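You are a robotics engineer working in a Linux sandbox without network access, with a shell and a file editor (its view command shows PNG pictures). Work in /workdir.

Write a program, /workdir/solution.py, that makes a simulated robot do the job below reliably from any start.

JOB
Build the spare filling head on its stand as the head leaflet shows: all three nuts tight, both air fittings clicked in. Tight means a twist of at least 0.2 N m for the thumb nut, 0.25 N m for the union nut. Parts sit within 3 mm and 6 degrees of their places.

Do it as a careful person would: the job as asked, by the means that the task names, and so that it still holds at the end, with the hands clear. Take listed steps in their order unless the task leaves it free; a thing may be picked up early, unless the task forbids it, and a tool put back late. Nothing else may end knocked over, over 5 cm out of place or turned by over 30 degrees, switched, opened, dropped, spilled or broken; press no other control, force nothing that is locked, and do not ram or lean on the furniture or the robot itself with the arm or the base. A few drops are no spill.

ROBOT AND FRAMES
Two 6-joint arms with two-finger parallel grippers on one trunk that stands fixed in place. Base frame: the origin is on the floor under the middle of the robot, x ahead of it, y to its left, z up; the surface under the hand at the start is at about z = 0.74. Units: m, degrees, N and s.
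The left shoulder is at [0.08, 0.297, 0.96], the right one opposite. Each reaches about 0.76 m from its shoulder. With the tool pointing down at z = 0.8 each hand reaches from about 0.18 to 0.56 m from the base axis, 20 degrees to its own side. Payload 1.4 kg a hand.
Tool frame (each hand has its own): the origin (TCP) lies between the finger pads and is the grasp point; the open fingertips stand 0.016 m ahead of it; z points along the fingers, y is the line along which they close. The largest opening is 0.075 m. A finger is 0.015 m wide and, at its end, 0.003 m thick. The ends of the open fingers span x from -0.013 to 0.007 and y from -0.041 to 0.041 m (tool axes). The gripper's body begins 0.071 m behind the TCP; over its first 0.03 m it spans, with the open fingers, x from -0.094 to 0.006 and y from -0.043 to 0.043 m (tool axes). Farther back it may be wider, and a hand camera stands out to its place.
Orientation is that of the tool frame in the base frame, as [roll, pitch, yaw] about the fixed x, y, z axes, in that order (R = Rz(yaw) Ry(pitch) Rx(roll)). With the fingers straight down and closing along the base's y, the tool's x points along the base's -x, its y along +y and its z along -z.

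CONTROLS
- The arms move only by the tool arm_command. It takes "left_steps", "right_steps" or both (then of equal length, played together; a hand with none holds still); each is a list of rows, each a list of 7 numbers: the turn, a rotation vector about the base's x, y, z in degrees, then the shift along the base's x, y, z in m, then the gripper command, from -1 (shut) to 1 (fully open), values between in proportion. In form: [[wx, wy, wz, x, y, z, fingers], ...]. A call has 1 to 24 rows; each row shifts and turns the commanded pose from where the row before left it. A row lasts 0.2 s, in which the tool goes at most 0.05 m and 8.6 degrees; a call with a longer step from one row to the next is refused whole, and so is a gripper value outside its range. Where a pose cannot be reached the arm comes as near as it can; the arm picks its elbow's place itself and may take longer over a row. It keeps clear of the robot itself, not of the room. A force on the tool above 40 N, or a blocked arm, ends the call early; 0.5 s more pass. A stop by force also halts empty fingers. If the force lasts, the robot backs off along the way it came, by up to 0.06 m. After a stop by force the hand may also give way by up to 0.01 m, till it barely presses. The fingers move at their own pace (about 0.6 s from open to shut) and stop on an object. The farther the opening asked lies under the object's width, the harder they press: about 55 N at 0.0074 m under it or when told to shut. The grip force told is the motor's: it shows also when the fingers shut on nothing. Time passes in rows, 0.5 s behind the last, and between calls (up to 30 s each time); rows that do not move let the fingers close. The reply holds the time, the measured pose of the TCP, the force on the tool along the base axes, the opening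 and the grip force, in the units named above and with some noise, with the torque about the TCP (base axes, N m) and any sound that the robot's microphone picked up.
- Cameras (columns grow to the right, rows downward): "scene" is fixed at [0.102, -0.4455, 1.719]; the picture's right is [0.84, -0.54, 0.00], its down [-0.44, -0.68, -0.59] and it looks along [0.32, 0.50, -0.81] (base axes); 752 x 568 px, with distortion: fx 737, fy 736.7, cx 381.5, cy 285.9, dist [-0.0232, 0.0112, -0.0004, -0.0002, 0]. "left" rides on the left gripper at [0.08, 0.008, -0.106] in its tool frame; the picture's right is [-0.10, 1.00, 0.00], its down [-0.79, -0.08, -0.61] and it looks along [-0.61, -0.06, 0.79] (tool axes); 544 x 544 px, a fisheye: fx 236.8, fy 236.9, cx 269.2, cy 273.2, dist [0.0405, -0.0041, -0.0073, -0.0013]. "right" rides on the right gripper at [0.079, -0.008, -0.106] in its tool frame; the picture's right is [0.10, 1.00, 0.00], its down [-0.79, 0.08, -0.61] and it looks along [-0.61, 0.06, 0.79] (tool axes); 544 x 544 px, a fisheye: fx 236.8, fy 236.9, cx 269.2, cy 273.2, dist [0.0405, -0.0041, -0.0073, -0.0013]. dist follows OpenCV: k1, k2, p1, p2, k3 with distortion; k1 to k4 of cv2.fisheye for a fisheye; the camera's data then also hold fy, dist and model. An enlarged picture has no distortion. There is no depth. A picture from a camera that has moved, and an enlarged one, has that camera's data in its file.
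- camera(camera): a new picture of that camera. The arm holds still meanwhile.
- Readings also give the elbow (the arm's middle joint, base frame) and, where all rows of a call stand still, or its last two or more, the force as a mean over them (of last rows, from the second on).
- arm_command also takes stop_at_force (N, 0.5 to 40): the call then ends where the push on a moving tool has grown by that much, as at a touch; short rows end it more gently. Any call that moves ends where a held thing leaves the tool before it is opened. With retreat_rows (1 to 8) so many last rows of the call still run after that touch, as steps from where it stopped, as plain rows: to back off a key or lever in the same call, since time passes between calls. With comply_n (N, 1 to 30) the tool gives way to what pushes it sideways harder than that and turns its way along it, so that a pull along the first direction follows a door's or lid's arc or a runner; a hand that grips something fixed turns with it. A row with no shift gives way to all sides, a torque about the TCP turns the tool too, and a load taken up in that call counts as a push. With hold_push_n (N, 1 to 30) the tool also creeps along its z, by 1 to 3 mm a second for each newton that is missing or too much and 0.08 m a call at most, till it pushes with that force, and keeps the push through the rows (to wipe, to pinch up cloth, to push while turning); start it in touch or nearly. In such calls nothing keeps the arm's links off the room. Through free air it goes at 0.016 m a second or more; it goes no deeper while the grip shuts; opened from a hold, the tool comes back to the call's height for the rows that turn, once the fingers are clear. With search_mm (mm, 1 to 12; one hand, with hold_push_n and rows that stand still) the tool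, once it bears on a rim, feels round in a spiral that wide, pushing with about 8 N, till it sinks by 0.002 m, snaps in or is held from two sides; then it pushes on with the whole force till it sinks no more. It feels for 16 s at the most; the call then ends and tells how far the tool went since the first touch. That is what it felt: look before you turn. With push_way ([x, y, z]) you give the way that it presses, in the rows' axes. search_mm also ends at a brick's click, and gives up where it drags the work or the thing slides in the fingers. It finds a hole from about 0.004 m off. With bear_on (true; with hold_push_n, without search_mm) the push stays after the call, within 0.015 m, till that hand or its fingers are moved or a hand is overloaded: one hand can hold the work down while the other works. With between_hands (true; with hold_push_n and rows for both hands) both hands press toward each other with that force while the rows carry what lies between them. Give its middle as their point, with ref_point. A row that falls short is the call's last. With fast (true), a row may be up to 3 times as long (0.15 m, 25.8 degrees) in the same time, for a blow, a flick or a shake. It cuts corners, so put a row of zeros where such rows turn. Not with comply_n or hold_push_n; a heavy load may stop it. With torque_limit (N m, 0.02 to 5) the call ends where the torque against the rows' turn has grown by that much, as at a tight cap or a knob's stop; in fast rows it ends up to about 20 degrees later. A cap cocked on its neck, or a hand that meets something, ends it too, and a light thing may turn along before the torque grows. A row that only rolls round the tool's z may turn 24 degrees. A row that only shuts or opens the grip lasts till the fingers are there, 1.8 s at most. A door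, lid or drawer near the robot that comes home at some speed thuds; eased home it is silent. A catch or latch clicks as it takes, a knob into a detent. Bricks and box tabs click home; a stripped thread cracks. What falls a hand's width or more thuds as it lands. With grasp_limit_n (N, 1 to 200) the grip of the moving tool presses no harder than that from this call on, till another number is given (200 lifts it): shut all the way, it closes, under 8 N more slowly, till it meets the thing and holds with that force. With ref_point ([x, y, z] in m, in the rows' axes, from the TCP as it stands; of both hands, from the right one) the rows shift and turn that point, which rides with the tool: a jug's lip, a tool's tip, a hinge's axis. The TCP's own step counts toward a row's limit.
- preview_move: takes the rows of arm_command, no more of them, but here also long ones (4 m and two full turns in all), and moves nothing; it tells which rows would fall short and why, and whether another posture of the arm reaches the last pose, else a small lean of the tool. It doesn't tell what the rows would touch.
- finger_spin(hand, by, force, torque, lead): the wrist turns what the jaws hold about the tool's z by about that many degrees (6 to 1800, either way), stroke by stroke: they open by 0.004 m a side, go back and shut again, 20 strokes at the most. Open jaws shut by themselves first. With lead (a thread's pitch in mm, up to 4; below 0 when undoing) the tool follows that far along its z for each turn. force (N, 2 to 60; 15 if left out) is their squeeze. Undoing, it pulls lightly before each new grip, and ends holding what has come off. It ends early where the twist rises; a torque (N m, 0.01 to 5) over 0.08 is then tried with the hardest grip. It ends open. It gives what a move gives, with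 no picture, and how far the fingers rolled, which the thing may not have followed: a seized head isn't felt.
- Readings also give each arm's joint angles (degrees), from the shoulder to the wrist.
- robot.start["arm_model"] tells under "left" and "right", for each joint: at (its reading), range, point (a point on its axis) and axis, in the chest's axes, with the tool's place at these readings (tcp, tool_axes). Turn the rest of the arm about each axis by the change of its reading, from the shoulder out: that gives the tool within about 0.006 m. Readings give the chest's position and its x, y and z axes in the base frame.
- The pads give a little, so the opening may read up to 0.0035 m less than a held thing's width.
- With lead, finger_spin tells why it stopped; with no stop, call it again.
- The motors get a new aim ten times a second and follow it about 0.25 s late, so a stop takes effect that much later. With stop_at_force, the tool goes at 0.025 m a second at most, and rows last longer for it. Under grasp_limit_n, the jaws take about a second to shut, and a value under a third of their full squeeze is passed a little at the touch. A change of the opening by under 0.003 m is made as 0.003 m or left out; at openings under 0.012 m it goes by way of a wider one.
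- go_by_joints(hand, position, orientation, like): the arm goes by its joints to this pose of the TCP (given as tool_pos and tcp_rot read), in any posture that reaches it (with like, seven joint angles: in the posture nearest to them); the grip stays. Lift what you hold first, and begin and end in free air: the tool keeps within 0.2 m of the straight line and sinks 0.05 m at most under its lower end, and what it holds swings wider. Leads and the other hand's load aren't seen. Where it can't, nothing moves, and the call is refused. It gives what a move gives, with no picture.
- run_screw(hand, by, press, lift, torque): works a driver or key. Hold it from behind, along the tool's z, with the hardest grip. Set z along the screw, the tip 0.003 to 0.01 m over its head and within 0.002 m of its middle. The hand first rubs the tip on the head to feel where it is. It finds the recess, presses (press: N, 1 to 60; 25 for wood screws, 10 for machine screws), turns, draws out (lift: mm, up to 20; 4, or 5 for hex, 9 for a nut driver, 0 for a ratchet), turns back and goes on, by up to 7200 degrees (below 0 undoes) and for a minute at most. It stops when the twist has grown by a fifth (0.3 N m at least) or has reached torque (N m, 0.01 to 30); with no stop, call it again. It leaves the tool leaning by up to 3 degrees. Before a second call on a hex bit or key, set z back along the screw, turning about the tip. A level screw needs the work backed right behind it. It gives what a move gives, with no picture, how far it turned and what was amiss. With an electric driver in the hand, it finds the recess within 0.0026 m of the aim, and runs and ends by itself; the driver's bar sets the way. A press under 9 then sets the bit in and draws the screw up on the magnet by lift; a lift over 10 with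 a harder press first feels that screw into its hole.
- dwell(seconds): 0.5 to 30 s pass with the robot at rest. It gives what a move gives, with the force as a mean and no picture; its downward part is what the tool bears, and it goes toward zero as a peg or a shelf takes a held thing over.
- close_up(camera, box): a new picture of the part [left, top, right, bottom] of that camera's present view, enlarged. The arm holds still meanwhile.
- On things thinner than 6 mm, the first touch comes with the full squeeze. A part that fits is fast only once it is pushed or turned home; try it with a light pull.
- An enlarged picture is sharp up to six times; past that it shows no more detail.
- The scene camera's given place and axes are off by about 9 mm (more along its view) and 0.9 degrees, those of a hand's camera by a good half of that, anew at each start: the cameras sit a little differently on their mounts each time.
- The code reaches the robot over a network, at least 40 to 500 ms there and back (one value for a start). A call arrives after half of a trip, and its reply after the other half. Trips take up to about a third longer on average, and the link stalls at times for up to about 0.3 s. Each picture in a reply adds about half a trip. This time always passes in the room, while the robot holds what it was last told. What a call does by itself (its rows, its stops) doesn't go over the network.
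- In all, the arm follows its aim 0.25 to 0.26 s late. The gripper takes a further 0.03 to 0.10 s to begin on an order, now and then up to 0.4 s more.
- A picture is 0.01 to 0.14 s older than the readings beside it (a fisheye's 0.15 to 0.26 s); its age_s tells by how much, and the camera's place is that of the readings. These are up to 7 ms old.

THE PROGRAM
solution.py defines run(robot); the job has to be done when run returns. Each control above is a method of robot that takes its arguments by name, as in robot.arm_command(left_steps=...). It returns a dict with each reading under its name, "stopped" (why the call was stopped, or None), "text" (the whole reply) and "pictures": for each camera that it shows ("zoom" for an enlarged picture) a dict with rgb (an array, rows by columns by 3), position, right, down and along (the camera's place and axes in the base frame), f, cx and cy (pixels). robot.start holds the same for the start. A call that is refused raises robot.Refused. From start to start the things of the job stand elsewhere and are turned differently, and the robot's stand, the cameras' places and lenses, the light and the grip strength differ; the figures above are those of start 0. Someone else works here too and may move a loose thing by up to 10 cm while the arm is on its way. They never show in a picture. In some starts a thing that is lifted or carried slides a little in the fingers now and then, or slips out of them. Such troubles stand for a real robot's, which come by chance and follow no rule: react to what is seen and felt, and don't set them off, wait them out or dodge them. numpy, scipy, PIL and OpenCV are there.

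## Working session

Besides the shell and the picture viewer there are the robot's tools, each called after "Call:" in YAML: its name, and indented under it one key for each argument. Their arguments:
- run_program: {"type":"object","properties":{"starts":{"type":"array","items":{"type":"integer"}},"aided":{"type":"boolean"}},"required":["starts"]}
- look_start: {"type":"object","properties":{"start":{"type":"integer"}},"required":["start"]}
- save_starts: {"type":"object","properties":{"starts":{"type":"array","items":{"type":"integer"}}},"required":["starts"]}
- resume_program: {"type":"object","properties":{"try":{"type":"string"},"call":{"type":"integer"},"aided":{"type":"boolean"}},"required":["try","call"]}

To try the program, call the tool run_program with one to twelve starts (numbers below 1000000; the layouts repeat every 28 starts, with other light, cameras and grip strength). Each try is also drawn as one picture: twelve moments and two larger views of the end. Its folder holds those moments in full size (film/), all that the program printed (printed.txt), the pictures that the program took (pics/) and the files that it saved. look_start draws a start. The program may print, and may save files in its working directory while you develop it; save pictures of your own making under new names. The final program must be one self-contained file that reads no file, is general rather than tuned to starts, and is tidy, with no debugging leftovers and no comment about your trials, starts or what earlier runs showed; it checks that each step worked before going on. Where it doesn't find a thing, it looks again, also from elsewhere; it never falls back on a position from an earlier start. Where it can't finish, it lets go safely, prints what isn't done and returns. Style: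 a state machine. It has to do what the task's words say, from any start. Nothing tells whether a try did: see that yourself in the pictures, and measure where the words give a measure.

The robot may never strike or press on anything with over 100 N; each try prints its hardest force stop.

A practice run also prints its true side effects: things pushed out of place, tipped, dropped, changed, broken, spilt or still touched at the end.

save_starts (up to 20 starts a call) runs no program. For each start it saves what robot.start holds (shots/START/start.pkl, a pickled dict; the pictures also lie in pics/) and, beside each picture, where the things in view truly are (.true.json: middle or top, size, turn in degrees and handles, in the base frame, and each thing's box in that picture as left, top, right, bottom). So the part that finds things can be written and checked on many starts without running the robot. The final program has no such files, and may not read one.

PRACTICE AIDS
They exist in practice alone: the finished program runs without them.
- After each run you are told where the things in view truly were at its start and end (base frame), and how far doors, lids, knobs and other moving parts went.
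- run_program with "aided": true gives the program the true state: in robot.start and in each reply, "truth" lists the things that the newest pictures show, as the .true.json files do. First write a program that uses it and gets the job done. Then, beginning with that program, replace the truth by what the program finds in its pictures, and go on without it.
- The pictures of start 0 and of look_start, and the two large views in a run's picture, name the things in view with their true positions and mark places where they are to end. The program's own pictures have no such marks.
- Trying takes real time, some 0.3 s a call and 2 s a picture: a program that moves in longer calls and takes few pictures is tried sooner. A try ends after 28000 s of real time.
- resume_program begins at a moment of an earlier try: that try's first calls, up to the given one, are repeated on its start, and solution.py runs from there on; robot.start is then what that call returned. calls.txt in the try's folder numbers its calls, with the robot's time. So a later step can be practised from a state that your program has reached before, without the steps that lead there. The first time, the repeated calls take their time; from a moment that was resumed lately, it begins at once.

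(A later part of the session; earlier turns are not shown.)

```bash
cd /workdir; cat src/k_job.py
```

```text
# --------------------------------------------------------------------------
# The state machine
# --------------------------------------------------------------------------

State = enum.Enum("State", "ORIENT SURVEY CHOOSE REACH GRASP CARRY SET_DOWN INSERT SCREW CLICK RELEASE CHECK RECOVER FINISH END")


class Job:
    """Each state is a method of the same name that returns the next state."""
    MOST_TROUBLES = 40
    LOOKOUTS = np.array([(-300, 90, 0), (-300, -170, 0), (-40, -170, 0), (-40, 70, 0),
                         (200, 70, 0), (200, -170, 0), (420, -170, 0), (420, 90, 0)]) * MM

    def __init__(self, robot):
        self.robot, self.world = robot, World()
        ahead = hinge(2, -90 * DEG, (0.52, 0.12, 0.74))
        self.calibration = Calibration({hand: Chain(robot.start, hand) for hand in HANDS}, inv(ahead))
        self.arms = {hand: Arm(robot, hand, self.calibration) for hand in HANDS}
        self.arms["left"].mate, self.arms["right"].mate = self.arms["right"], self.arms["left"]
        self.eyes = Eyes(robot, self.arms, self.calibration, self.world)
        self.planner = Planner(self.arms, self.calibration, self.world)
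        self.finder = Finder(self.world)
        self.move, self.troubles, self.oriented, self.doubted = None, 0, False, set()

    def run(self, state=State.ORIENT):
        while state is not State.END:
            try:
                state = getattr(self, state.name.lower())()
            except (Trouble, self.robot.Refused) as trouble:
                print(f"{state.name}: {trouble}")
                self.troubles += 1
                state = State.END if state is State.FINISH else State.RECOVER
            if self.troubles >= self.MOST_TROUBLES and state is not State.END:
                state = State.FINISH

    @property
    def arm(self):
        return self.move.arm

    @property
    def part(self):
        return self.move.part

    # ---- getting about

    def facing(self, arm, target, out, height, tilt, aside=0.0, twist=0.0):
        """The posture with the tool so far out from the shoulder toward a target."""
        turn = bearing(target - arm.foot)
        return arm.solve(pose(arm.foot + heading(turn + aside) * out + EZ * height, leaning(turn + twist, tilt)))

    def apart(self, arm, q, mate_q):
        mate = arm.mate
        return clearance(*arm_balls(arm.frames(q[None]), OPEN), arm_bodies(mate.frames(mate_q), mate.opening), 0.1)[0]

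    def travel(self, arm, q, pace=1.0):
        mate = arm.mate
        parked = abs(mate.q - PARK)[1:].max() < 5 * DEG or mate.part is not None
        way = self.planner.route(arm, q) if parked or self.apart(arm, q, mate.q) > 30 * MM else None
        for who in ([arm] if parked else [mate, arm]):
            retreat = self.planner.route(who, PARK) if way is None else None
            if retreat:
                who.glide(retreat)
                way = self.planner.route(arm, q)
        if way is None:
            raise Trouble(f"no free way for the {arm.hand} arm")
        arm.glide(way, pace)

    def spread(self, arm, opening):
        """Sets the opening for the next move, after rising to where the fingers have room for it."""
        openings, bodies = np.linspace(arm.opening, opening, 4), self.world.bodies()
        for way in self.planner.ladder(arm, arm.q):
            if min(self.planner.slack(arm, way[-1][None], width, bodies, 10 * MM)[0] for width in openings) > 4 * MM:
                if way[1:]:
                    arm.glide(way[1:], 0.4)
                break
        arm.grip = opening

    def shift(self, arm, vector, pace=0.4):
        arm.glide(arm.line(shifted(arm.T, vector)), pace, free=False)

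    def post_watcher(self):
        """Brings the idle hand to where its camera sees the part's place from the side."""
        arm, part, mate = self.arm, self.part, self.arm.mate
        lift = EZ * (part.kind.gates[0] - part.kind.drop + 4 * MM)
        working = arm.solve(shifted(self.move.place, lift))
        ghost = Body(part.shape, shifted(self.move.place, lift) @ arm.hold)
        bodies = self.world.bodies(part)

        def merit(q):
            if mate.chain.room(q) < 4 * DEG or min(self.apart(mate, q, at) for at in (working, arm.q)) < 35 * MM:
                return 0
            if self.planner.slack(mate, q[None], mate.opening, bodies, 30 * MM)[0] < 20 * MM:
                return 0
            view = self.eyes.view(mate.hand, postures={arm.hand: working, mate.hand: q})
            points = apply(ghost.T, part.kind.points)
            sideways = abs(unit(ghost.middle - view.eye) @ self.move.place[:3, 1])
            return self.eyes.visible(view, points, bodies).mean() * (0.3 + sideways) / (0.2 + norm(ghost.middle - view.eye))

        posts = [self.facing(mate, ghost.middle, out, height, 50 * DEG, aside * DEG) for out in (0.27, 0.33, 0.4)
                 for height in (0.18, 0.24, 0.3) for aside in (-18, 0, 18)]
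        best = max(posts, key=merit)
        if merit(best) > 1.25 * merit(mate.q):
            self.spread(mate, OPEN)
            self.travel(mate, best)

    # ---- looking

    def look(self, part):
        """Enlarged, registered views of a part at the stand from the cameras that can see it."""
        points = apply(part.T, part.kind.points)
        low, high = points.min(0) - 18 * MM, points.max(0) + [18 * MM, 18 * MM, 0]
        region = np.array(box(*zip(low - EZ * 20 * MM, high)))
        views = []
        for camera in (*HANDS, "scene"):
            if self.eyes.visible(self.eyes.view(camera), points, self.world.bodies(part)).mean() > 0.1:
                view = self.eyes.zoom(camera, region)
                if self.eyes.register([view], part):
                    views.append(view)
        return views

    def measure(self, part, shift, turn):
        """Corrects the pose of a part at the stand, expected within a shift and a turn."""
        if not part.adopt(part.sight(self.look(part), self.world.bodies(), np.diag([shift] * 3 + [turn] * 3))):
            raise Trouble(f"the {part.kind.name} is not seen where it should be")
        if self.arm.part is part:
            self.arm.carry(part)

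    def eye_on(self, arm, part, spread):
        """Corrects the pose of a part by one hand's own picture; tells if it may well be there."""
        if self.eyes.visible(self.eyes.view(arm.hand), apply(part.T, part.kind.points), self.world.bodies(part)).mean() < 0.4:
            return True
        view = self.eyes.zoom(arm.hand, part.middle + unit(part.shape.corners - part.shape.middle) * (part.shape.radius + 20 * MM))
        return part.adopt(part.sight([view], self.world.bodies(), spread))

    # ---- states

    def clear_scene(self):
        """Folds the arms out of the scene camera's view."""
        side = View(self.eyes.first["scene"]).eye[1]
        for arm in self.arms.values():
            swivel = math.copysign(88 * DEG, side) * (side * arm.chain.foot[1] > 0)
            if abs(arm.q - PARK)[1:].max() > 5 * DEG:
                self.travel(arm, PARK)
            if abs(arm.q[0] - swivel) > 5 * DEG:
                arm.glide([PARK + np.eye(6)[0] * swivel])

    def sight_from_above(self):
        self.clear_scene()
        cells = self.world.grid(30 * MM).reshape(-1, 3) + EZ * 20 * MM
        views = [self.eyes.take("scene")] + self.eyes.tiles("scene", cells, 2.5, 7)
        if self.eyes.register(views):
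            self.eyes.scene = views[0].T
            return views
        return None

    def sight_of(self, target):
        """Views of the table round a target from the nearer hand, or None."""
        arm = min(self.arms.values(), key=lambda arm: norm(arm.foot - target))
        away = norm(arm.foot - target)
        tilt = np.interp(away, [0.2, 0.6], [0, 32]) * DEG
        for height in (0.25, 0.29, 0.33):
            q = self.facing(arm, target, np.interp(away, [0.2, 0.6], [0.22, 0.41]), height, tilt)
            if arm.chain.room(q) > 3 * DEG and self.planner.slack(arm, q[None], OPEN, self.world.bodies(), 0.1)[0] > 15 * MM:
                self.travel(arm, q)
                cells = self.world.grid(25 * MM).reshape(-1, 3) + EZ * 20 * MM
                whole = self.eyes.take(arm.hand)
                views = [whole] + self.eyes.tiles(arm.hand, cells[np.linalg.norm(cells - target, axis=1) < 0.26], 3.2, 4)
                return views if self.eyes.register(views) else None
        return None

    def orient(self):
        for arm in self.arms.values():
            arm.retake()
            arm.grip = 30 * MM
            arm.glide([PARK])
        self.clear_scene()
        self.eyes.find_bench()
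        for hand, arm in self.arms.items():
            far = min(norm(arm.foot) - 0.03, 0.52)
            arm.glide([PARK, self.facing(arm, np.zeros(3), np.clip(far - 0.1, 0.3, 0.42), 0.23, 20 * DEG)])
            self.eyes.find_mount(hand)
            self.eyes.register([self.eyes.take(hand)])
            for out, height, tilt, twist in ((0.33, 0.18, 0, 55), (far, 0.17, 40, 0), (0.33, 0.18, 10, -55), (0.33, 0.22, 55, 0)):
                self.travel(arm, self.facing(arm, np.zeros(3), out, height, tilt * DEG, twist=twist * DEG))
                self.eyes.register([self.eyes.take(hand), self.eyes.zoom(hand, STAND.corners)])
            arm.grip = OPEN
            self.travel(arm, PARK)
        self.oriented = True
        return State.SURVEY

    def survey(self):
        """Finds all loose parts anew; if one is missing, it looks again from other places."""
        former, self.finder.charts = {part: part.T for part in self.world.loose()}, []
        for scatter in (0, 70 * MM):
            for target in (None, *self.LOOKOUTS + scatter * RANDOM.uniform(-1, 1, self.LOOKOUTS.shape) * [1, 1, 0]):
                views = self.sight_from_above() if target is None else self.sight_of(target)
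                if views:
                    self.finder.chart(views)
            for part in () if scatter else former:
                part.T = None
            for chart in self.finder.charts:
                chart.add(self.world.loose())
            self.finder.search(former)
            if all(part.T is not None for part in self.world.parts):
                break
        self.finder.charts = []
        return State.CHOOSE

    def choose(self):
        part = next((part for part in self.world.parts if not part.done), None)
        if part is None:
            return State.FINISH
        if part.T is None:
            self.troubles += 8
            raise Trouble(f"the {part.kind.name} is not to be found")
        self.move = None
        if part.seated:
            self.move = self.planner.sweep(part)
            return State.SCREW
        for loose in self.world.loose() if part.shape in (DISH, PLATE) else ():
            if self.move is None and loose is not part and not loose.handled and self.planner.in_the_way(loose):
                self.move = self.planner.stage(loose)
        self.move = self.move or self.planner.plan(part)
        if self.move is None:
            raise Trouble(f"no way to take the {part.kind.name}")
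        return State.REACH

    def holding(self):
        """Tells if the part is in the fingers: by their opening, and a soft part also by sight."""
        arm, part, width = self.arm, self.part, self.move.width
        if part.kind.soft and not self.eye_on(arm, part, np.diag([2 * MM] * 3 + [3 * DEG] * 3)):
            return False
        return max(width - 5.5 * MM, 0.8 * MM) < arm.opening < width + 3 * MM

    def grasp_pose(self):
        """The tool's pose on the part; at a lying part the fingertips stay just off what it lies on."""
        T = self.part.T @ self.move.grip
        sunk = self.part.floor(self.part.T) - apply(T, both_fingers(self.move.width)[:, :3])[:, 2].min()
        return shifted(T, EZ * max(0, sunk + 0.3 * MM) * (abs(self.part.T[2, 2]) < 0.9))

    def reach(self):
        arm, part = self.arm, self.part
        self.spread(arm, self.move.opening)
        self.travel(arm, arm.solve(shifted(self.grasp_pose(), EZ * HOVER)))
        views = [self.eyes.take(arm.hand), self.eyes.take("scene")]
        self.eyes.register(views[:1])
        for moved in set(self.finder.gone(views)) - self.doubted:
            self.doubted.add(moved)
            raise Trouble(f"the {moved.kind.name} has been moved")
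        if not self.eye_on(arm, part, np.diag([3 * MM, 3 * MM, 1.5 * MM, 0.4 * DEG, 0.4 * DEG, 1.5 * DEG])):
            self.finder.refuted.append((part.kind, part.T))
            raise Trouble(f"the {part.kind.name} is not where it seemed to be")
        return State.GRASP

    def grasp(self):
        arm, part, move = self.arm, self.part, self.move
        T = self.grasp_pose()
        for lift in (24 * MM, 12 * MM) if move.tight else ():
            arm.settle(shifted(T, EZ * lift), PAD, along=3 * MM)
        arm.glide(arm.line(shifted(T, EZ * 1.5 * MM)), 0.25)
        arm.settle(T, PAD, across=1.5 * MM)
        self.eye_on(arm, part, np.diag([1.5 * MM] * 3 + [0.3 * DEG] * 3))
        arm.settle(self.grasp_pose(), PAD, across=1.2 * MM)
        arm.fingers((move.width - 2.4 * MM) * part.kind.soft, part.kind.squeeze)
        arm.relax()
        part.handled += 1
        if not self.holding():
            raise Trouble(f"the fingers are {arm.opening / MM:.0f} mm apart on the {part.kind.name}")
        move.origin, self.doubted = part.T, set()
        arm.carry(part)
        pinched = apply(move.grip, PAD)
        arm.hold = turned(arm.hold, swing(arm.hold[:3, 2], arm.hold[:3, 2] * [1, 0, 1]), apply(arm.hold, pinched))
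        arm.hold[1, 3] -= apply(arm.hold, pinched)[1]
        if move.final and part.entered:
            return State.INSERT
        self.shift(arm, EZ * HOVER, 0.25)
        if not self.holding():
            raise Trouble(f"the {part.kind.name} did not come along")
        return State.CARRY

    def carry(self):
        arm, part, move = self.arm, self.part, self.move
        lift = self.planner.entry(part) if move.final else HOVER
        goal = part.kind.nearest(shifted(move.goal, EZ * lift), move.place @ arm.hold)
        self.travel(arm, arm.solve(goal @ inv(arm.hold)), 0.8)
        return State.INSERT if move.final else State.SET_DOWN

    def tool_for(self, goal, lift=0.0):
        return self.part.kind.nearest(shifted(goal, EZ * lift), self.part.T) @ inv(self.arm.hold)

    def set_down(self):
        arm, part = self.arm, self.part
        self.eye_on(arm, part, np.diag([2 * MM] * 3 + [2 * DEG] * 3))
        arm.carry(part)
        arm.press(arm.line(self.tool_for(self.move.goal, -1.5 * MM)), PAD, 1.5, pace=0.2)
        return State.RELEASE

    def align(self, gate):
        """Brings the part just over a gate, so that a dip of the shoulder lands it in the middle."""
        arm, part = self.arm, self.part
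        nose, over = EZ * part.kind.nose, 5 * MM
        for attempt in range(6):
            point = apply(arm.hold, nose)
            way = arm.jacobian(arm.q, point)[:3, 1]
            way = unit(way * np.sign(way[2]))
            goal = shifted(self.tool_for(part.seat, gate), way * over)
            miss = apply(goal, point) - apply(arm.T, point)
            if attempt and norm(np.cross(miss, way)) < (0.55 + 0.1 * attempt) * MM and abs(miss @ way) < 4 * MM:
                return
            if norm(miss) > 8 * MM or miss[2] > over - MM:
                arm.glide(arm.line(shifted(goal, EZ * 2 * MM)), 0.25, free=miss[2] < 0)
            arm.settle(goal, point, way, 0.45 * MM, 2.5 * MM, part.kind.turn, tries=10, sink=over - 0.5 * MM)
            self.measure(part, 1.3 * MM, 1 * DEG)

    def height(self):
        return self.part.T[2, 3] - self.part.seat[2, 3]

    def insert(self):
        arm, part, kind = self.arm, self.part, self.part.kind
        self.post_watcher()
        arm.heard = ""
        self.measure(part, 3.2 * MM, 2 * DEG)
        point = apply(arm.hold, EZ * kind.nose)
        for gate in kind.gates[kind.gates < self.height() + 3 * MM]:
            depth = max(gate - (3.7 if kind.click else 5) * MM, kind.drop)
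            for attempt in range(5):
                self.align(gate)
                point = apply(arm.hold, EZ * kind.nose)
                dip = np.eye(6)[1] * (depth - self.height()) / arm.jacobian(arm.q, point)[2, 1]
                goal = arm.q + dip
                for force, shake in ((1, 0), (3, 0.6 * DEG), (5, 1.6 * DEG)):
                    if self.height() > depth + 2.2 * MM:
                        arm.press([goal], point, force, shake, 2, pace=0.15)
                if self.height() <= depth + 2.2 * MM:
                    break
                self.shift(arm, EZ * (gate + 5 * MM - self.height()))
            else:
                raise Trouble(f"the {kind.name} does not go in")
        for force, shake in ((2, 0), (5, 0.6 * DEG), (8, 1.6 * DEG)):
            if self.height() > kind.drop + kind.thread + MM:
                arm.press(arm.line(self.tool_for(part.seat, kind.drop + kind.thread)), point, force, shake, 2)
        arm.relax()
        if not part.entered:
            raise Trouble(f"the {kind.name} has missed its seat")
        return State.CLICK if kind.click else State.RELEASE

    def screw(self):
        """Runs a nut down with a grip that slips at a safe torque; once the nut resists, it grips harder."""
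        arm, part, kind, move, tools = self.arm, self.part, self.part.kind, self.move, self.move.grip
        self.spread(arm, move.opening)
        point, left, torque, proofs = inv(tools[0])[:3, 3], self.height(), 0, 0
        postures = arm.solve(shifted(part.seat, EZ * left) @ tools)
        self.travel(arm, arm.solve(shifted(part.seat @ tools[0], EZ * (left + HOVER))))
        arm.glide(arm.line(shifted(part.seat @ tools[0], EZ * left)), 0.25)
        idle = arm.stroke(postures, point, 0)
        while proofs < 2:
            if left < -2 * kind.pitch:
                raise Trouble(f"the {kind.name} does not come tight")
            proving = torque > 0.13
            postures = arm.solve(shifted(part.seat, EZ * max(left, 0)) @ tools[-6 * proving:])
            arm.glide(list(postures[-2::-1]))
            arm.fingers(0, (0.85 + 0.6 * proving) / move.width + 3)
            torque = arm.stroke(postures, point, 4) - idle
            proofs = proofs + 1 if proving and torque > kind.torque + 0.03 else 0
            left -= kind.pitch * (len(postures) - 1) / 36
            arm.relax()
            arm.fingers(move.opening)
        part.firm = True
        self.shift(arm, EZ * HOVER, 0.25)
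        return State.CHECK

    def click(self):
        arm, part = self.arm, self.part
        for force in (12, 20, 28, 34):
            arm.press([arm.solve(shifted(arm.T, -EZ * max(self.height(), MM)))], arm.hold[:3, 3], force, 0.5 * DEG)
            arm.relax()
            part.firm = "snap" in arm.heard or "click" in arm.heard
            self.measure(part, 1.5 * MM, 2 * DEG)
            if part.firm:
                return State.RELEASE
        raise Trouble(f"the {part.kind.name} does not click in")

    def release(self):
        arm = self.arm
        arm.relax()
        arm.carry(None)
        arm.fingers(self.move.width + 11 * MM)
        self.shift(arm, EZ * HOVER, 0.25)
        if self.move.final:
            return State.CHECK
        self.part.T = shifted(self.part.kind.nearest(self.move.goal, self.part.T), gap(self.move.goal, self.part.T)[0] * [1, 1, 0])
        return State.CHOOSE

    def check(self):
        """Looks for the part in its seat and on the way into it; one that is stuck is taken up again."""
        part, kind, fits = self.part, self.part.kind, []
        home = part.T = kind.nearest(shifted(part.seat, EZ * kind.thread * (not part.firm)), part.T)
        views = self.look(part)
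        for T in (home, *[kind.nearest(shifted(part.seat, EZ * gate), home) for gate in kind.gates]):
            if not fits or fits[0].credit < 0.6:
                part.T = T
                fits.append(part.sight(views, self.world.bodies(), np.diag([1.5 * MM, 1.5 * MM, 2.5 * MM] + [2 * DEG] * 3)))
        if not part.adopt(max(fits, key=lambda fit: fit.credit + 0.04 * (fit is fits[0]))):
            raise Trouble(f"the {kind.name} is not seen in its place")
        shift, turn = gap(kind.nearest(home, part.T), part.T)
        part.seated = abs(shift[2]) < 2.6 * MM and norm(turn) < 6 * DEG and (part.firm or not kind.click)
        part.done = part.seated and part.firm
        if not part.seated:
            print(f"CHECK: the {kind.name} is {norm(shift) / MM:.1f} mm and {norm(turn) / DEG:.0f} degrees off")
            self.troubles += 1
        return State.CHOOSE

    def recover(self):
        """With the part still in hand, tries again or puts it back; else frees the hand and surveys the bench."""
        if self.move is None:
            return State.SURVEY if self.oriented else State.ORIENT
        arm, part, move = self.arm, self.part, self.move
        move.setbacks += 1
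        if arm.part and self.holding() and move.setbacks < 4:
            if move.setbacks > 1:
                move.goal, move.place, move.final = move.origin, move.origin @ inv(arm.hold), False
            return State.CARRY
        if arm.part:
            arm.carry(None)
            part.T = None
        if arm.grip < move.width:
            arm.fingers(move.opening)
        self.move = None
        self.travel(arm, PARK, 0.5)
        return State.SURVEY

    def finish(self):
        undone = [part.kind.name for part in self.world.parts if not part.done]
        print("Not done: " + ", ".join(undone) if undone else "The filling head is built.")
        for arm in self.arms.values():
            arm.carry(None)
            arm.fingers(max(arm.grip, arm.opening + 10 * MM))
            way = self.planner.route(arm, PARK)
            if way:
                arm.glide(way)
        return State.END


def run(robot):
    Job(robot).run()
```

```bash
cd /workdir; cat src/d_view.py
```

```text
# --------------------------------------------------------------------------
# Pictures, and the fitting of edges to them
# --------------------------------------------------------------------------

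class Lens:
    """Maps between camera axes (right, down, along) and pixels."""

    def __init__(self, picture):
        self.focus = np.array([picture["f"], picture.get("fy", picture["f"])])
        self.centre = np.array([picture["cx"], picture["cy"]])
        self.size = np.array(picture["rgb"].shape[1::-1])
        self.fisheye = picture.get("model") == "fisheye"
        self.dist = np.array(picture.get("dist", np.zeros(5)))

    def bend(self, flat):
        square = (flat ** 2).sum(-1, keepdims=True) + 1e-18
        k = self.dist
        if self.fisheye:
            angle = np.arctan(np.sqrt(square))
            return flat * angle * np.polyval([*k[::-1], 1], angle ** 2) / np.sqrt(square)
        skew = 2 * flat * (flat @ k[[3, 2]])[..., None] + square * k[[3, 2]]
        return flat * np.polyval([k[4], k[1], k[0], 1], square) + skew

    def pixels(self, points):
        return self.bend(points[..., :2] / np.maximum(points[..., 2:], 1e-4)) * self.focus + self.centre

    def rays(self, pixels):
        bent = (np.asarray(pixels, float) - self.centre) / self.focus
        if self.fisheye:
            angles = np.linspace(0, 1.3, 200)
            radius = np.linalg.norm(bent, axis=-1, keepdims=True) + 1e-12
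            radii = angles * np.polyval([*self.dist[::-1], 1], angles ** 2)
            flat = bent / radius * np.tan(np.interp(radius, radii, angles))
        else:
            flat = bent
            for _ in range(4 if self.dist.any() else 0):
                flat = flat + bent - self.bend(flat)
        return unit(np.concatenate([flat, np.ones_like(flat[..., :1])], -1))

    def covers(self, pixels, margin=2):
        inside = ((pixels >= margin) & (pixels <= self.size - 1 - margin)).all(-1)
        if self.fisheye:
            inside &= np.linalg.norm(pixels - self.size / 2, axis=-1) < self.size[0] / 2 - margin - 6
        return inside


class View:
    """A picture with the best estimate T of its camera's pose."""
    TONE = np.log(np.arange(256, dtype=np.float32) + 25)

    def __init__(self, picture):
        self.rgb, self.lens = picture["rgb"], Lens(picture)
        axes = np.array([picture["right"], picture["down"], picture["along"]]).T
        self.told = pose(picture["position"], Rotation.from_matrix(axes).as_matrix())
        self.T = self.told
        self.screens = []

    @property
    def eye(self):
        return self.T[:3, 3]

    def pixels(self, points):
        return self.lens.pixels((points - self.eye) @ self.T[:3, :3])

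    def rays(self, pixels):
        return self.lens.rays(pixels) @ self.T[:3, :3].T

    def on_level(self, pixels, z):
        rays = self.rays(pixels)
        return self.eye + rays * (z - self.eye[2]) / np.minimum(rays[..., 2:], -1e-3)

    def pixel_size(self, point):
        return norm(point - self.eye) / self.lens.focus[0]

    def tone(self):
        return cv2.GaussianBlur(self.TONE[self.rgb], (0, 0), 0.7)

    def edges(self, body, others=(), spacing=4):
        """The visible edge samples of a body, in its own axes."""
        step = 2 ** (round(2 * math.log2(spacing * self.pixel_size(body.middle))) / 2)
        samples = body.shape.edges(apply(inv(body.T), self.eye), step)
        samples = samples[self.lens.covers(self.pixels(apply(body.T, samples[:, :3])))]
        screens = [body] + [b for b in [*others, *self.screens] if b is not body]
        return samples[in_sight(apply(body.T, samples[:, :3]), self.eye, screens)]

    def draw(self, T, samples):
        """Points, pixels and pixel normals of edge samples of a body at pose T."""
        points = apply(T, samples[:, :3])
        pixels = self.pixels(points)
        along = unit(self.pixels(points + 1e-5 * samples[:, 3:] @ T[:3, :3].T) - pixels)
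        return points, pixels, along[:, ::-1] * [1, -1]

    def contrast(self, pixels, normals, reach):
        """Strength of the edges met along each normal, at offsets of -reach to reach pixels."""
        offsets = np.arange(-reach - 1, reach + 2)[None, :, None]
        line = pixels[:, None] + offsets * normals[:, None]
        aside = 1.3 * normals[:, None, ::-1] * [1, -1]
        left, right = sample(self.tone, line + aside), sample(self.tone, line - aside)
        mean = (left + right + sample(self.tone, line)) / 3
        across = np.linalg.norm(mean[:, 2:] - mean[:, :-2], axis=-1) / 2
        return np.maximum(across - np.linalg.norm(left - right, axis=-1)[:, 1:-1] / 4, 0)

    def nearest_edges(self, pixels, normals, reach):
        """Offset along each normal to the likeliest edge, and a weight from 0 to 1."""
        span = math.ceil(reach) + 1
        strength = self.contrast(pixels, normals, span)
        before, here, after = strength[:, :-2], strength[:, 1:-1], strength[:, 2:]
        offsets = np.arange(1 - span, span) + 0.5 * (after - before) / np.maximum(2 * here - before - after, 1e-6)
        merit = here / (here + 0.05) * np.exp(-np.minimum(offsets / reach, 9) ** 2)
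        merit *= (here >= before) & (here > after) & (here > 0.012)
        best = np.arange(len(pixels)), merit.argmax(1)
        found = (merit[best] > 0) & self.lens.covers(pixels)
        return offsets[best] * found, here[best] ** 2 / (here[best] ** 2 + 0.03 ** 2) * found


def edge_field(tone, shrink=1):
    """Edge direction at each pixel of a shrunk picture, as a doubled angle."""
    tone = cv2.resize(tone, None, fx=1 / shrink, fy=1 / shrink, interpolation=cv2.INTER_AREA)
    gx, gy = (cv2.Scharr(tone, cv2.CV_32F, *order, scale=1 / 32) for order in ((1, 0), (0, 1)))
    xx, yy, xy = (cv2.transform(a * b, np.ones((1, 3))) for a, b in ((gx, gx), (gy, gy), (gx, gy)))
    energy = xx + yy
    scale = 0.7 * energy + 0.3 * cv2.dilate(energy, np.ones((3, 3))) + 0.03 ** 2
    return np.dstack([(xx - yy) / scale, 2 * xy / scale])


def sample(image, pixels):
    """Interpolated values at an array of rows of pixels."""
    return cv2.remap(image, pixels.astype(np.float32), None, cv2.INTER_LINEAR, borderMode=cv2.BORDER_REPLICATE)


def doubled(normals):
    x, y = normals[..., 0], normals[..., 1]
    return np.stack([x * x - y * y, 2 * x * y], -1)


def pixel_rates(view, points, about):
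    """Change of the points' pixels with a twist (a shift, and a turn about a point)."""
    here = view.pixels(points)
    rate = np.stack([view.pixels(points + 1e-5 * axis) - here for axis in np.eye(3)], 2) / 1e-5
    return np.concatenate([rate, np.cross((points - about)[:, None], rate)], 2)


def motion(twist, about):
    return shifted(turned(np.eye(4), twist[3:], about), twist[:3])


def twists(shifts=(), turns=()):
    """One twist a row, from lists of shifts and turns."""
    return np.array([[*s, 0, 0, 0] for s in shifts] + [[0, 0, 0, *t] for t in turns], float)


class Palette:
    """How likely each colour is on each paint. Colours are lightness, redness and blueness against the table's."""
    MEANS_AND_SPREADS = {
        NOTHING: (-0.4, 0, 0.05, 0.6, 0.1, 0.2), BEIGE: (-0.05, 0, 0, 0.2, 0.016, 0.02),
        GREY: (-0.27, -0.04, 0.12, 0.2, 0.018, 0.025), SLATE: (-0.1, -0.07, 0.17, 0.25, 0.016, 0.02),
        STEEL: (-0.22, -0.03, 0.09, 0.3, 0.024, 0.055), LIGHT: (0.03, -0.052, 0.145, 0.3, 0.02, 0.045),
        WHITE: (0.28, -0.054, 0.146, 0.26, 0.018, 0.03), BLACK: (-0.95, -0.047, 0.14, 0.26, 0.022, 0.04),
        NAVY: (-0.62, -0.19, 0.385, 0.2, 0.045, 0.03), BLUE: (-0.32, -0.26, 0.355, 0.23, 0.05, 0.03),
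        RED: (-0.45, 0.39, -0.17, 0.22, 0.05, 0.035), OCHRE: (-0.57, 0.09, -0.39, 0.24, 0.018, 0.04),
        YELLOW: (-0.22, 0.04, -0.44, 0.23, 0.018, 0.035), BROWN: (-0.63, 0.056, -0.06, 0.23, 0.026, 0.04),
        DARK: (-0.85, -0.04, 0.12, 0.35, 0.025, 0.05), PRINT: (0.1, -0.04, 0.116, 0.35, 0.022, 0.04)}
    SHADE = (-0.6, -0.01, 0.04, 0.25, 0.02, 0.03)
    OPPONENTS = np.float32([[1 / 3, 1 / 3, 1 / 3], [1, -1, 0], [-0.5, -0.5, 1]])
    LOW, STEP, BINS = np.float32([-1.7, -0.5, -0.5]), np.float32([0.15, 0.0125, 0.0125]), (19, 81, 81)

    def __init__(self):
        colours = self.LOW + self.STEP * np.indices(self.BINS).reshape(3, -1).T

        def density(row):
            return (1 + (((colours - row[:3]) / row[3:]) ** 2).sum(1) / 5) ** -4 / np.prod(row[3:])

        self.likelihood = np.float32([density(row) for _, row in sorted(self.MEANS_AND_SPREADS.items())])
        self.likelihood[BEIGE] += 0.3 * density(self.SHADE)

    def codes(self, tone):
        colour = cv2.transform(tone, self.OPPONENTS)
        colour[..., 1:] /= np.sqrt(1 + (colour[..., 1:2] ** 2 + colour[..., 2:] ** 2) / 0.5 ** 2)
        bins = np.rint((colour - self.LOW) / self.STEP).astype(np.int16)
        return np.ravel_multi_index(np.moveaxis(bins, -1, 0), self.BINS, mode="clip").astype(np.int32)

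    def evidence(self, codes, paints, known):
        """From -1 to 1: do these paints explain some colours better than the known ones? Steel mirrors the table."""
        painted, plain = self.likelihood[paints, codes], self.likelihood[known, codes] + 8
        evidence = (painted - plain) / (painted + plain)
        evidence = np.where(paints == STEEL, np.minimum(0.35 + evidence / 2, painted / 100), evidence)
        return np.where(known == NOTHING, np.minimum(evidence, 0.2), evidence)

    def judge(self, view, body, others):
        """A function that tells, from -1 to 1, how well the colours in a view bear out a pose of a body."""
        others = [other for other in [*others, *view.screens] if other is not body]
        inside = RANDOM.uniform(body.shape.low, body.shape.high, (260, 3))
        pixels = RANDOM.uniform(0.1, 0.9, (300, 2)) * view.lens.size
        paints = cast(others, view.eye, view.rays(pixels))[1]
        expected = np.array([self.MEANS_AND_SPREADS[paint][:3] for paint in paints]) @ np.linalg.inv(self.OPPONENTS).T
        table = np.float32(np.median(sample(view.tone, pixels[None])[0] - expected, 0))

        def agreement(T):
            points = apply(T, inside)
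            rays, pixels = unit(points - view.eye), view.pixels(points)
            (near, paints, _), (far, known, _) = cast([Body(body.shape, T)], view.eye, rays), cast(others, view.eye, rays)
            seen = (near < far) & view.lens.covers(pixels)
            codes = self.codes(sample(view.tone, pixels[None]) - table)[0]
            return self.evidence(codes, paints, known)[seen].sum() / (seen.sum() + 10)

        return agreement


PALETTE = Palette()


class Match:
    """Finds the rigid motion M of some bodies that lays their edges on those in some views."""

    def __init__(self, views, bodies, others=(), about=None, spacing=5):
        self.views, self.bodies, self.others, self.spacing = views, bodies, others, spacing
        self.about = bodies[0].middle if about is None else about
        self.twist, self.information = np.zeros(6), np.zeros((6, 6))
        self.score = self.support = self.credit = 0.0
        self.collect()

    @property
    def M(self):
        return motion(self.twist, self.about)

    def collect(self):
        now = [Body(body.shape, self.M @ body.T) for body in self.bodies]
        around = now + [body for body in self.others if body not in self.bodies]
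        self.samples = []
        for view in self.views:
            rows = [(view.edges(body, around, self.spacing), was.T) for body, was in zip(now, self.bodies)]
            rows = np.vstack([np.hstack([apply(T, s[:, :3]), s[:, 3:] @ T[:3, :3].T]) for s, T in rows])
            if len(rows) >= 8:
                self.samples.append((view, rows))
        self.count = sum(len(rows) for _, rows in self.samples)

    def search(self, ranges, grain=3.0):
        """Tries a grid of motions within the ranges (one twist a row) and takes the best."""
        if not self.samples:
            return self
        drawn = [(view, *view.draw(self.M, rows[::len(rows) // 400 + 1])) for view, rows in self.samples]
        rates = [pixel_rates(view, points, self.about + self.twist[:3]) @ ranges.T for view, points, _, _ in drawn]
        spans = np.array([np.sqrt((rate ** 2).sum(1).mean(0)) for rate in rates])
        counts = np.maximum(spans.max(0) / grain, 0.5)
        counts = np.ceil(counts * min(1, (4000 / np.prod(2 * counts + 1)) ** (1 / len(counts)))).astype(int)
        grid = np.stack(np.meshgrid(*[np.linspace(-1, 1, 2 * n + 1) for n in counts]), -1).reshape(-1, len(counts))
        total = -0.03 * (grid ** 2).mean(1)
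        for (view, _, pixels, normals), rate, span in zip(drawn, rates, spans):
            shrink = max(1, round((span / counts).max() / 1.7))
            field = cv2.GaussianBlur(edge_field(view.tone, shrink), (0, 0), 0.7)
            tried = pixels + (grid @ rate.reshape(-1, len(counts)).T).reshape(len(grid), -1, 2)
            found = sample(field, (tried + 0.5) / shrink - 0.5).reshape(len(grid), -1)
            total = total + found @ doubled(normals).ravel() / sum(len(row[2]) for row in drawn)
        self.twist = self.twist + grid[total.argmax()] @ ranges
        self.score = total.max()
        self.collect()
        return self

    def refine(self, spread, reaches=(5, 3, 2, 1.5)):
        """Least squares from here, the motion being expected within spread (one twist a row)."""
        for reach in reaches if self.samples else ():
            rates, misses, weights = [], [], []
            for view, rows in self.samples:
                points, pixels, normals = view.draw(self.M, rows)
                noise = math.hypot(1, 0.25 * MM / view.pixel_size(points.mean(0)))
                miss, weight = view.nearest_edges(pixels, normals, reach * math.sqrt(noise))
                rate = pixel_rates(view, points, self.about + self.twist[:3])
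                rates.append(np.einsum("ni,nij->nj", normals, rate) / noise)
                misses.append(miss / noise)
                weights.append(weight)
            rates, misses, weights = np.vstack(rates), np.concatenate(misses), np.concatenate(weights)
            wanted, A = misses + rates @ self.twist, rates @ spread.T
            for scale in (reach / 2, reach / 3, reach / 4):
                trust = weights / (1 + ((wanted - rates @ self.twist) / scale) ** 2)
                normal = (A.T * trust) @ A + np.eye(len(spread))
                self.twist = np.linalg.solve(normal, (A.T * trust) @ wanted) @ spread
            self.information = (rates.T * trust) @ rates
            self.support = self.credit = float(np.mean(weights * (abs(wanted - rates @ self.twist) < 0.7)))
        return self

    def fit(self, spread, hops=4):
        """Searches the ways within spread that show most in the views, refines, and hops to better fits nearby."""
        if not self.samples:
            return self
        drawn = [(view, *view.draw(self.M, rows)) for view, rows in self.samples]
        A = np.vstack([np.einsum("ni,nij->nj", normals, pixel_rates(view, points, self.about))
                       for view, points, _, normals in drawn]) @ spread.T
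        _, sizes, ways = (part[:6] for part in np.linalg.svd(A / math.sqrt(len(A)), full_matrices=False))
        if sizes[0] > 1.5:
            self.search(3 * ways[:3] @ spread, grain=2.0)
        if sizes[0] > 5:
            self.search((ways * np.minimum(3, max(4, sizes[0] / 2) / sizes)[:, None])[:4] @ spread, grain=1.5)

        def merit(match):
            return match.credit - 0.001 * norm(match.twist @ np.linalg.pinv(spread)) ** 2

        best, idle = self.refine(2 * spread, (5, 4, 3, 2, 1.5)), 0
        while idle < hops * (1 if best.support > 0.48 else 3) and best.support < 0.62:
            other = copy.copy(best)
            stride = np.minimum(1.5, RANDOM.uniform(1.5, 5) / sizes)
            other.twist = best.twist * (idle % 3 != 1) + RANDOM.normal(size=len(sizes)) * stride @ ways @ spread
            other.refine(2 * spread, (12, 8, 5, 3, 2, 1.5))
            idle = 0 if merit(other) > merit(best) + 0.01 else idle + 1
            best = max(best, other, key=merit)
        return best


class Sighting(Match):
    """A match of one part, which its colours have to bear out too."""

    def __init__(self, views, part, others):
        super().__init__(views, [part], others)
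        self.first, self.judges = part.T, [PALETTE.judge(view, part, others) for view, _ in self.samples]

    @property
    def T(self):
        return self.M @ self.first

    def refine(self, spread, reaches):
        super().refine(spread, reaches)
        self.credit += 0.4 * np.mean([judge(self.T) for judge in self.judges])
        return self
```

```bash
cd /workdir; cat src/f_arm.py src/h_sight.py
```

```text
# --------------------------------------------------------------------------
# Moving an arm whose joints are soft and stick
# --------------------------------------------------------------------------

class Trouble(Exception):
    """A step did not go as planned."""


class Stop(Trouble):
    """The robot ended a move early."""


class Arm:
    """Drives one arm by its joints. All poses are in world axes."""
    STIFFNESS = np.array([80, 80, 80, 10, 10, 10])
    BIAS = np.array([[0, -0.15, -0.23, 0.17, 0, 0], [0, 0, 0.28, -0.27, 0.4, 0]]) * DEG
    DRAG = np.array([[0.63, 1.22, 1.18, 1.41, 1.18, 1.0], [0, 2.7, 0.3, 0.39, 0, 0]]) * DEG
    YIELD = np.array([0.35, 0.65, 0.5, 0.4, 0.4, 0.42])
    SCATTER = np.array([0.1, 0.2, 0.2, 0.05, 0.05, 0.06]) * DEG
    STRIDE = np.array([5, 5, 6, 8, 8, 8]) * DEG
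    JOINTS = np.arange(6)

    def __init__(self, robot, hand, calibration):
        self.robot, self.hand, self.calibration = robot, hand, calibration
        self.chain = calibration.chains[hand]
        self.mate, self.part, self.hold, self.heard = None, None, np.eye(4), ""
        self.read(robot.start)
        self.aim, self.commanded, self.grip = self.q, self.chain.tool(self.q), OPEN
        self.drag, self.kick = np.zeros((2, 6)), np.full((2, 6), 1.33)

    def read(self, reply):
        self.reply, self.q = reply, self.chain.read(reply, self.hand)
        self.opening = reply[self.hand + "_opening"]
        self.heard += reply.get("heard") or ""
        if self.part is not None:
            self.part.T = self.T @ self.hold

    def carry(self, part):
        """From now on this part (or nothing) rides with the tool."""
        self.part = part
        if part is not None:
            self.hold = inv(self.T) @ part.T

    def frames(self, q=None):
        return self.calibration.frames(self.hand, self.q if q is None else q)

    @property
    def T(self):
        return self.frames()[-1]

    @property
    def foot(self):
        return apply(self.calibration.base, self.chain.foot) * [1, 1, 0]

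    def solve(self, T):
        return self.calibration.solve(self.hand, T)

    def jacobian(self, q, point):
        """Twist of the tool about one of its points, for each joint."""
        return carry(self.frames(q)[-1][:3, :3] @ point) @ self.calibration.jacobian(self.hand, q)

    def strain(self, q, force, point):
        """How far the aim must lead the joints for a point of the tool to exert this force."""
        return self.jacobian(q, point)[:3].T @ force / self.STIFFNESS

    def slack(self, q):
        """The aim at which the joints rest in the middle of their friction."""
        aim = q + self.BIAS[0] + self.BIAS[1] * Calibration.levers(q)
        if self.part is None:
            return aim
        return aim + self.strain(q, EZ * self.part.kind.weight, apply(self.hold, self.part.shape.middle))

    def rows(self, aims):
        """The rows that lead through these aims, each with the aim and the commanded pose that it ends on."""
        lowest = np.maximum(self.chain.low, [-9, -9, 5 * DEG - math.atan2(*Chain.FORE), -9, -9, -9])
        ahead = [np.clip(aim, lowest, self.chain.high) for aim in aims[::-1]]
        here, T, rows = self.aim, self.commanded, []
        while ahead:
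            shift, turn = gap(T, self.chain.tool(ahead[-1]))
            if norm(shift) > 49 * MM or norm(turn) > 8.5 * DEG:
                ahead.append((here + ahead[-1]) / 2)
            else:
                shift, turn = shift.round(4), (turn / DEG).round(2)
                here, T = ahead.pop(), pose(T[:3, 3] + shift, rot(turn * DEG) @ T[:3, :3])
                rows.append(([*map(float, (*turn, *shift)), float(2 * self.grip / OPEN - 1)], here, T))
        return rows

    def send(self, aims, **options):
        rows = self.rows(aims)
        for batch in np.array_split(np.arange(len(rows)), math.ceil(len(rows) / 24)):
            reply = self.robot.arm_command(**{self.hand + "_steps": [rows[index][0] for index in batch]}, **options)
            self.read(reply)
            self.mate.read(reply)
            self.aim, self.commanded = rows[batch[-1]][1:]
            if reply["stopped"] or any("out of reach" in key for key in reply):
                self.retake()
                raise Stop(f"the {self.hand} arm {reply['stopped'] or 'fell short'}")

    def retake(self):
        """Aims the arm at where it is, so that its aim is known."""
        position, orientation, angles = (self.reply[self.hand + key] for key in ("_tool_pos", "_tcp_rot", "_joint angles"))
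        self.aim = self.q
        self.commanded = pose(position, Rotation.from_euler("xyz", orientation, degrees=True).as_matrix())
        self.read(self.robot.go_by_joints(hand=self.hand, position=position, orientation=orientation, like=angles))

    def fingers(self, opening, force=200):
        self.grip = float(np.clip(opening, 0, OPEN))
        self.send([self.aim], grasp_limit_n=force)

    def lead(self, q, step):
        """How far the aim must run ahead of the joints for them to slide along a step."""
        drag = self.DRAG[0] + self.DRAG[1] * Calibration.levers(q) + self.drag[(step > 0) * 1, self.JOINTS]
        return np.clip(step / (0.1 * DEG), -1, 1) * drag

    def track(self, postures, pace):
        """Aims that draw the joints through these postures, slowly at first and at the end."""
        postures = np.array([self.q, *postures])
        steps = np.diff(postures, axis=0)
        lengths = []
        for q, step in zip(postures, steps):
            twist = self.chain.jacobian(q + step / 2) @ step
            lengths.append(max(*abs(step) / self.STRIDE, norm(twist[:3]) / (38 * MM), norm(twist[3:]) / (7 * DEG), 1e-6))
        marks = np.cumsum([0, *lengths]) / pace
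        speeds = np.array([0.1, 0.5] + [1] * max(0, math.ceil(marks[-1] - 1.45)) + [0.6, 0.2, 0.05])
        aims = []
        for mark in np.cumsum(speeds) * marks[-1] / speeds.sum():
            leg = min(np.searchsorted(marks, mark), len(steps)) - 1
            q = postures[leg] + steps[leg] * (mark - marks[leg]) * pace / lengths[leg]
            aims.append(self.slack(q) + self.lead(q, steps[leg]))
        return aims

    def glide(self, postures, pace=1.0, free=True):
        """Moves through these postures; in free air it learns the friction from where it ends."""
        last = postures[-1] - [self.q, *postures][-2]
        self.send(self.track(postures, pace) + [self.slack(postures[-1])])
        if free:
            short = np.clip((postures[-1] - self.q) * np.sign(last), -0.6 * DEG, 0.6 * DEG)
            self.drag[(last > 0) * 1, self.JOINTS] += 0.15 * short * (abs(last) > DEG)

    def line(self, goal):
        """Postures along the straight way to a pose."""
        T = self.T
        shift, turn = gap(T, goal)
        count = math.ceil(max(norm(shift) / (25 * MM), norm(turn) / (10 * DEG), 0.1))
        return list(self.solve(np.array([between(T, goal, (k + 1) / count) for k in range(count)])))

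    def nudge(self, step):
        """Shifts the joints by a small step, with a brief tug that just overcomes their friction."""
        before, side, way = self.q, ((step > 0) * 1, self.JOINTS), np.sign(step)
        tug = self.kick[side] * self.lead(before, way) + step / self.YIELD
        with contextlib.suppress(Stop):
            self.send([self.slack(before) + tug, self.slack(before + step)])
        moved = (self.q - before) * way
        short = np.clip((abs(step) - moved) / self.YIELD / self.DRAG[0], -0.4, 0.4)
        stuck = moved < np.minimum(0.04 * DEG, abs(step) / 2)
        self.kick[side] = np.clip(self.kick[side] + abs(way) * (0.25 * short + 0.06 * stuck), 0.9, 1.8)

    def settle(self, goal, point, way=EZ, across=MM, along=1.5 * MM, turn=1.5 * DEG, tries=8, sink=np.inf):
        """Nudges the arm till a point of the tool is where the goal has it, or has sunk too far under that."""
        def weights(across):
            W = np.eye(6) / turn
            W[:3, :3] = np.eye(3) / across + np.outer(way, way) * (1 / along - 1 / across)
            return W

        def best_step(W, joints):
            options = []
            for count in range(1, len(joints) + 1):
                for some in map(list, itertools.combinations(joints, count)):
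                    A, step = W @ J[:, some], np.zeros(6)
                    step[some] = np.linalg.lstsq(A, W @ miss, rcond=None)[0]
                    left = norm(W @ (miss - J @ step))
                    options.append((left ** 2 + norm(A * self.SCATTER[some]) ** 2 / 2, left, step))
            return min(options, key=lambda option: option[0])[1:]

        for attempt in range(tries + 1):
            T, J = self.T, self.jacobian(self.q, point)
            miss = np.concatenate([apply(goal, point) - apply(T, point), gap(T, goal)[1]])
            if norm(weights(across) @ miss) < 1:
                return True
            if attempt == tries or miss[2] > sink:
                return False
            left, step = best_step(weights(across), (3, 4, 5))
            if left > 0.75 and attempt < tries - 3:
                step = best_step(weights(max(across, 2.5 * MM)), range(6))[1]
            if abs(step).max() > 1.2 * DEG:
                self.glide([self.q + step], pace=0.3, free=False)
            else:
                self.nudge(step)

    def relax(self):
        self.send([self.slack(self.q)])

    def press(self, postures, point, force, shake=0.0, rounds=1, pace=0.3):
        """Moves through these postures and ends bearing down on a point, shaking the wrist if asked."""
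        q = postures[-1]
        aims, push = self.track(postures, pace), self.strain(q, -EZ * force, point)
        firm = aims[-1] + push
        aims += [aims[-1] + push * share for share in np.linspace(0, 1, 2 + int(force / 5))[1:]]
        if shake:
            firm[3:] = (self.slack(q) + push)[3:]
            sway = abs(self.lead(q, np.ones(6))) + shake
            for k in range(1, 6 * rounds + 1):
                aims.append(firm + sway * min(1, k / 4) * [0, 0, 0, math.cos(k), math.sin(k), math.cos(1.6 * k)])
        self.send(aims + [firm])

    def stroke(self, postures, point, force):
        """Turns a nut through these postures, bearing down on it; gives the torque read at the end."""
        self.send([aim + self.strain(aim, -EZ * force, point) for aim in self.track(postures[1:], 1)])
        return self.reply[self.hand + "_moment"][2]


# --------------------------------------------------------------------------
# Taking pictures whose viewpoints are known
# --------------------------------------------------------------------------

class Eyes:
    """The three cameras."""
    MOST_ZOOM = 6
    SCENE_SPREAD = np.diag([5 * MM, 5 * MM, 8 * MM] + [0.9 * DEG] * 3)

    def __init__(self, robot, arms, calibration, world):
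        self.robot, self.arms, self.calibration, self.world = robot, arms, calibration, world
        self.first = robot.start["pictures"]
        self.mounts = {hand: inv(arm.chain.tool(arm.q)) @ View(self.first[hand]).told for hand, arm in arms.items()}
        self.scene = calibration.base @ View(self.first["scene"]).told

    def view(self, camera, picture=None, postures=None):
        """A view from this camera with the arms where they are, or in other postures."""
        view = View(picture or self.first[camera])
        frames = {hand: arm.frames((postures or {}).get(hand)) for hand, arm in self.arms.items()}
        view.camera = camera
        view.T = self.scene if camera == "scene" else frames[camera][-1] @ self.mounts[camera]
        for hand, arm in self.arms.items():
            view.screens += arm_bodies(frames[hand], arm.opening, hand != camera)
        return view

    def take(self, camera):
        return self.view(camera, self.robot.camera(camera=camera)["pictures"][camera])

    def enlarge(self, camera, middle, zoom):
        size = self.view(camera).lens.size
        span = np.rint(size / np.clip(zoom, 1.5, self.MOST_ZOOM))
        middle = np.clip(middle, span / 2, size - span / 2)
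        while camera in HANDS and norm(abs(middle - size / 2) + span / 2) > 0.6 * size[0]:
            middle += 0.03 * (size / 2 - middle)
        corner = np.clip(np.rint(middle - span / 2), 0, size - span)
        reply = self.robot.close_up(camera=camera, box=[int(edge) for edge in (*corner, *corner + span)])
        return self.view(camera, reply["pictures"]["zoom"])

    def zoom(self, camera, points):
        """An enlarged picture that just holds these points."""
        whole = self.view(camera)
        pixels = np.clip(whole.pixels(points), 0, whole.lens.size)
        low, high = pixels.min(0), pixels.max(0)
        return self.enlarge(camera, (low + high) / 2, (whole.lens.size / (high - low + 1)).min())

    def visible(self, view, points, bodies=()):
        return view.lens.covers(view.pixels(points)) & in_sight(points, view.eye, [*view.screens, *bodies])

    def tiles(self, camera, points, zoom, most):
        """Enlarged pictures that together show these points."""
        whole = self.view(camera)
        pixels = whole.pixels(points[self.visible(whole, points, [self.world.leaflet])])
        pixels = pixels[whole.lens.covers(pixels, 22 * whole.lens.fisheye)]
        half, enough, views = whole.lens.size / zoom / 2, len(pixels) / 50, []
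        while len(pixels) > enough and len(views) < most:
            inside = (abs(pixels[:, None] - pixels) < half - 3).all(-1)
            chosen = inside[inside.sum(1).argmax()]
            views.append(self.enlarge(camera, (pixels[chosen].min(0) + pixels[chosen].max(0)) / 2, zoom))
            pixels = pixels[~chosen]
        return views

    def register(self, views, but=None):
        """Corrects the pose of views from one place by the fixed things in them; tells if it could."""
        camera = views[0].camera
        arm = self.arms.get(camera)
        if arm is None:
            about, spread = np.zeros(3), self.SCENE_SPREAD / (10 if but else 2)
        else:
            about, spread = arm.T[:3, 3], root(self.calibration.doubt(camera, arm.q)) * (1 if but else 2)
        match = Match(views, self.world.fixed(but), self.world.bodies(), about).fit(spread, 2 if but else 8)
        if match.support < 0.3 or match.count < 60:
            return False
        for view in views:
            view.T = inv(match.M) @ view.T
        if arm is not None and match.support > 0.38:
            self.calibration.learn(camera, arm.q, inv(match.M) @ arm.T, match.information / 2)
        return True

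    def find_bench(self):
        """Finds the bench and the leaflet in the scene camera's picture."""
        view = self.take("scene")
        match = Match([view], self.world.bench, spacing=3).search(twists([EX * 0.25, EY * 0.12]), 2)
        view.T, base = inv(match.M) @ view.T, inv(match.M) @ self.calibration.base
        match = Match([view], self.world.bench, spacing=3).fit(1.5 * self.SCENE_SPREAD, 25)
        if match.support < 0.3:
            raise Trouble("the stand is not in sight")
        self.scene = view.T = inv(match.M) @ view.T
        self.calibration.begin(base)
        tries = [Match([view], [Body(LEAFLET_EDGES, hinge(2, turn * DEG, EY * 0.15))], about=EY * 0.15)
                 .search(twists([EX * 0.16, EY * 0.09]), 2) for turn in range(-20, 21, 2)]
        best = max(tries, key=lambda match: match.score).refine(twists([EX * 0.1, EY * 0.1], [EZ * 3 * DEG]))
        self.world.leaflet.T = best.M @ best.bodies[0].T

    def find_mount(self, hand):
        """Finds how a hand's camera sits, by the fingers in its pictures."""
        arm = self.arms[hand]
        views = [self.take(hand), self.zoom(hand, apply(arm.T, np.array(box((-20, 10), (-28, 28), (-10, 20))) * MM))]
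        fingers = [Body(shape, pose(EY * side * arm.opening / 2)) for side, shape in FINGER_EDGES.items()]
        for view in views:
            view.T, view.screens = self.mounts[hand], []
        rough = Match(views[:1], fingers, about=views[0].eye, spacing=2).search(twists(np.eye(3) * 14 * MM), 1.5)
        rough.refine(np.diag([5 * MM] * 3 + [0.5 * DEG] * 3))
        fine = Match(views, fingers, about=views[0].eye, spacing=3)
        fine.twist = rough.twist
        fine.refine(np.diag([5 * MM] * 3 + [0.5 * DEG] * 3), (4, 3, 2, 1.5))
        if fine.support > 0.5:
            self.mounts[hand] = inv(fine.M) @ self.mounts[hand]
        return fine.support > 0.5
```

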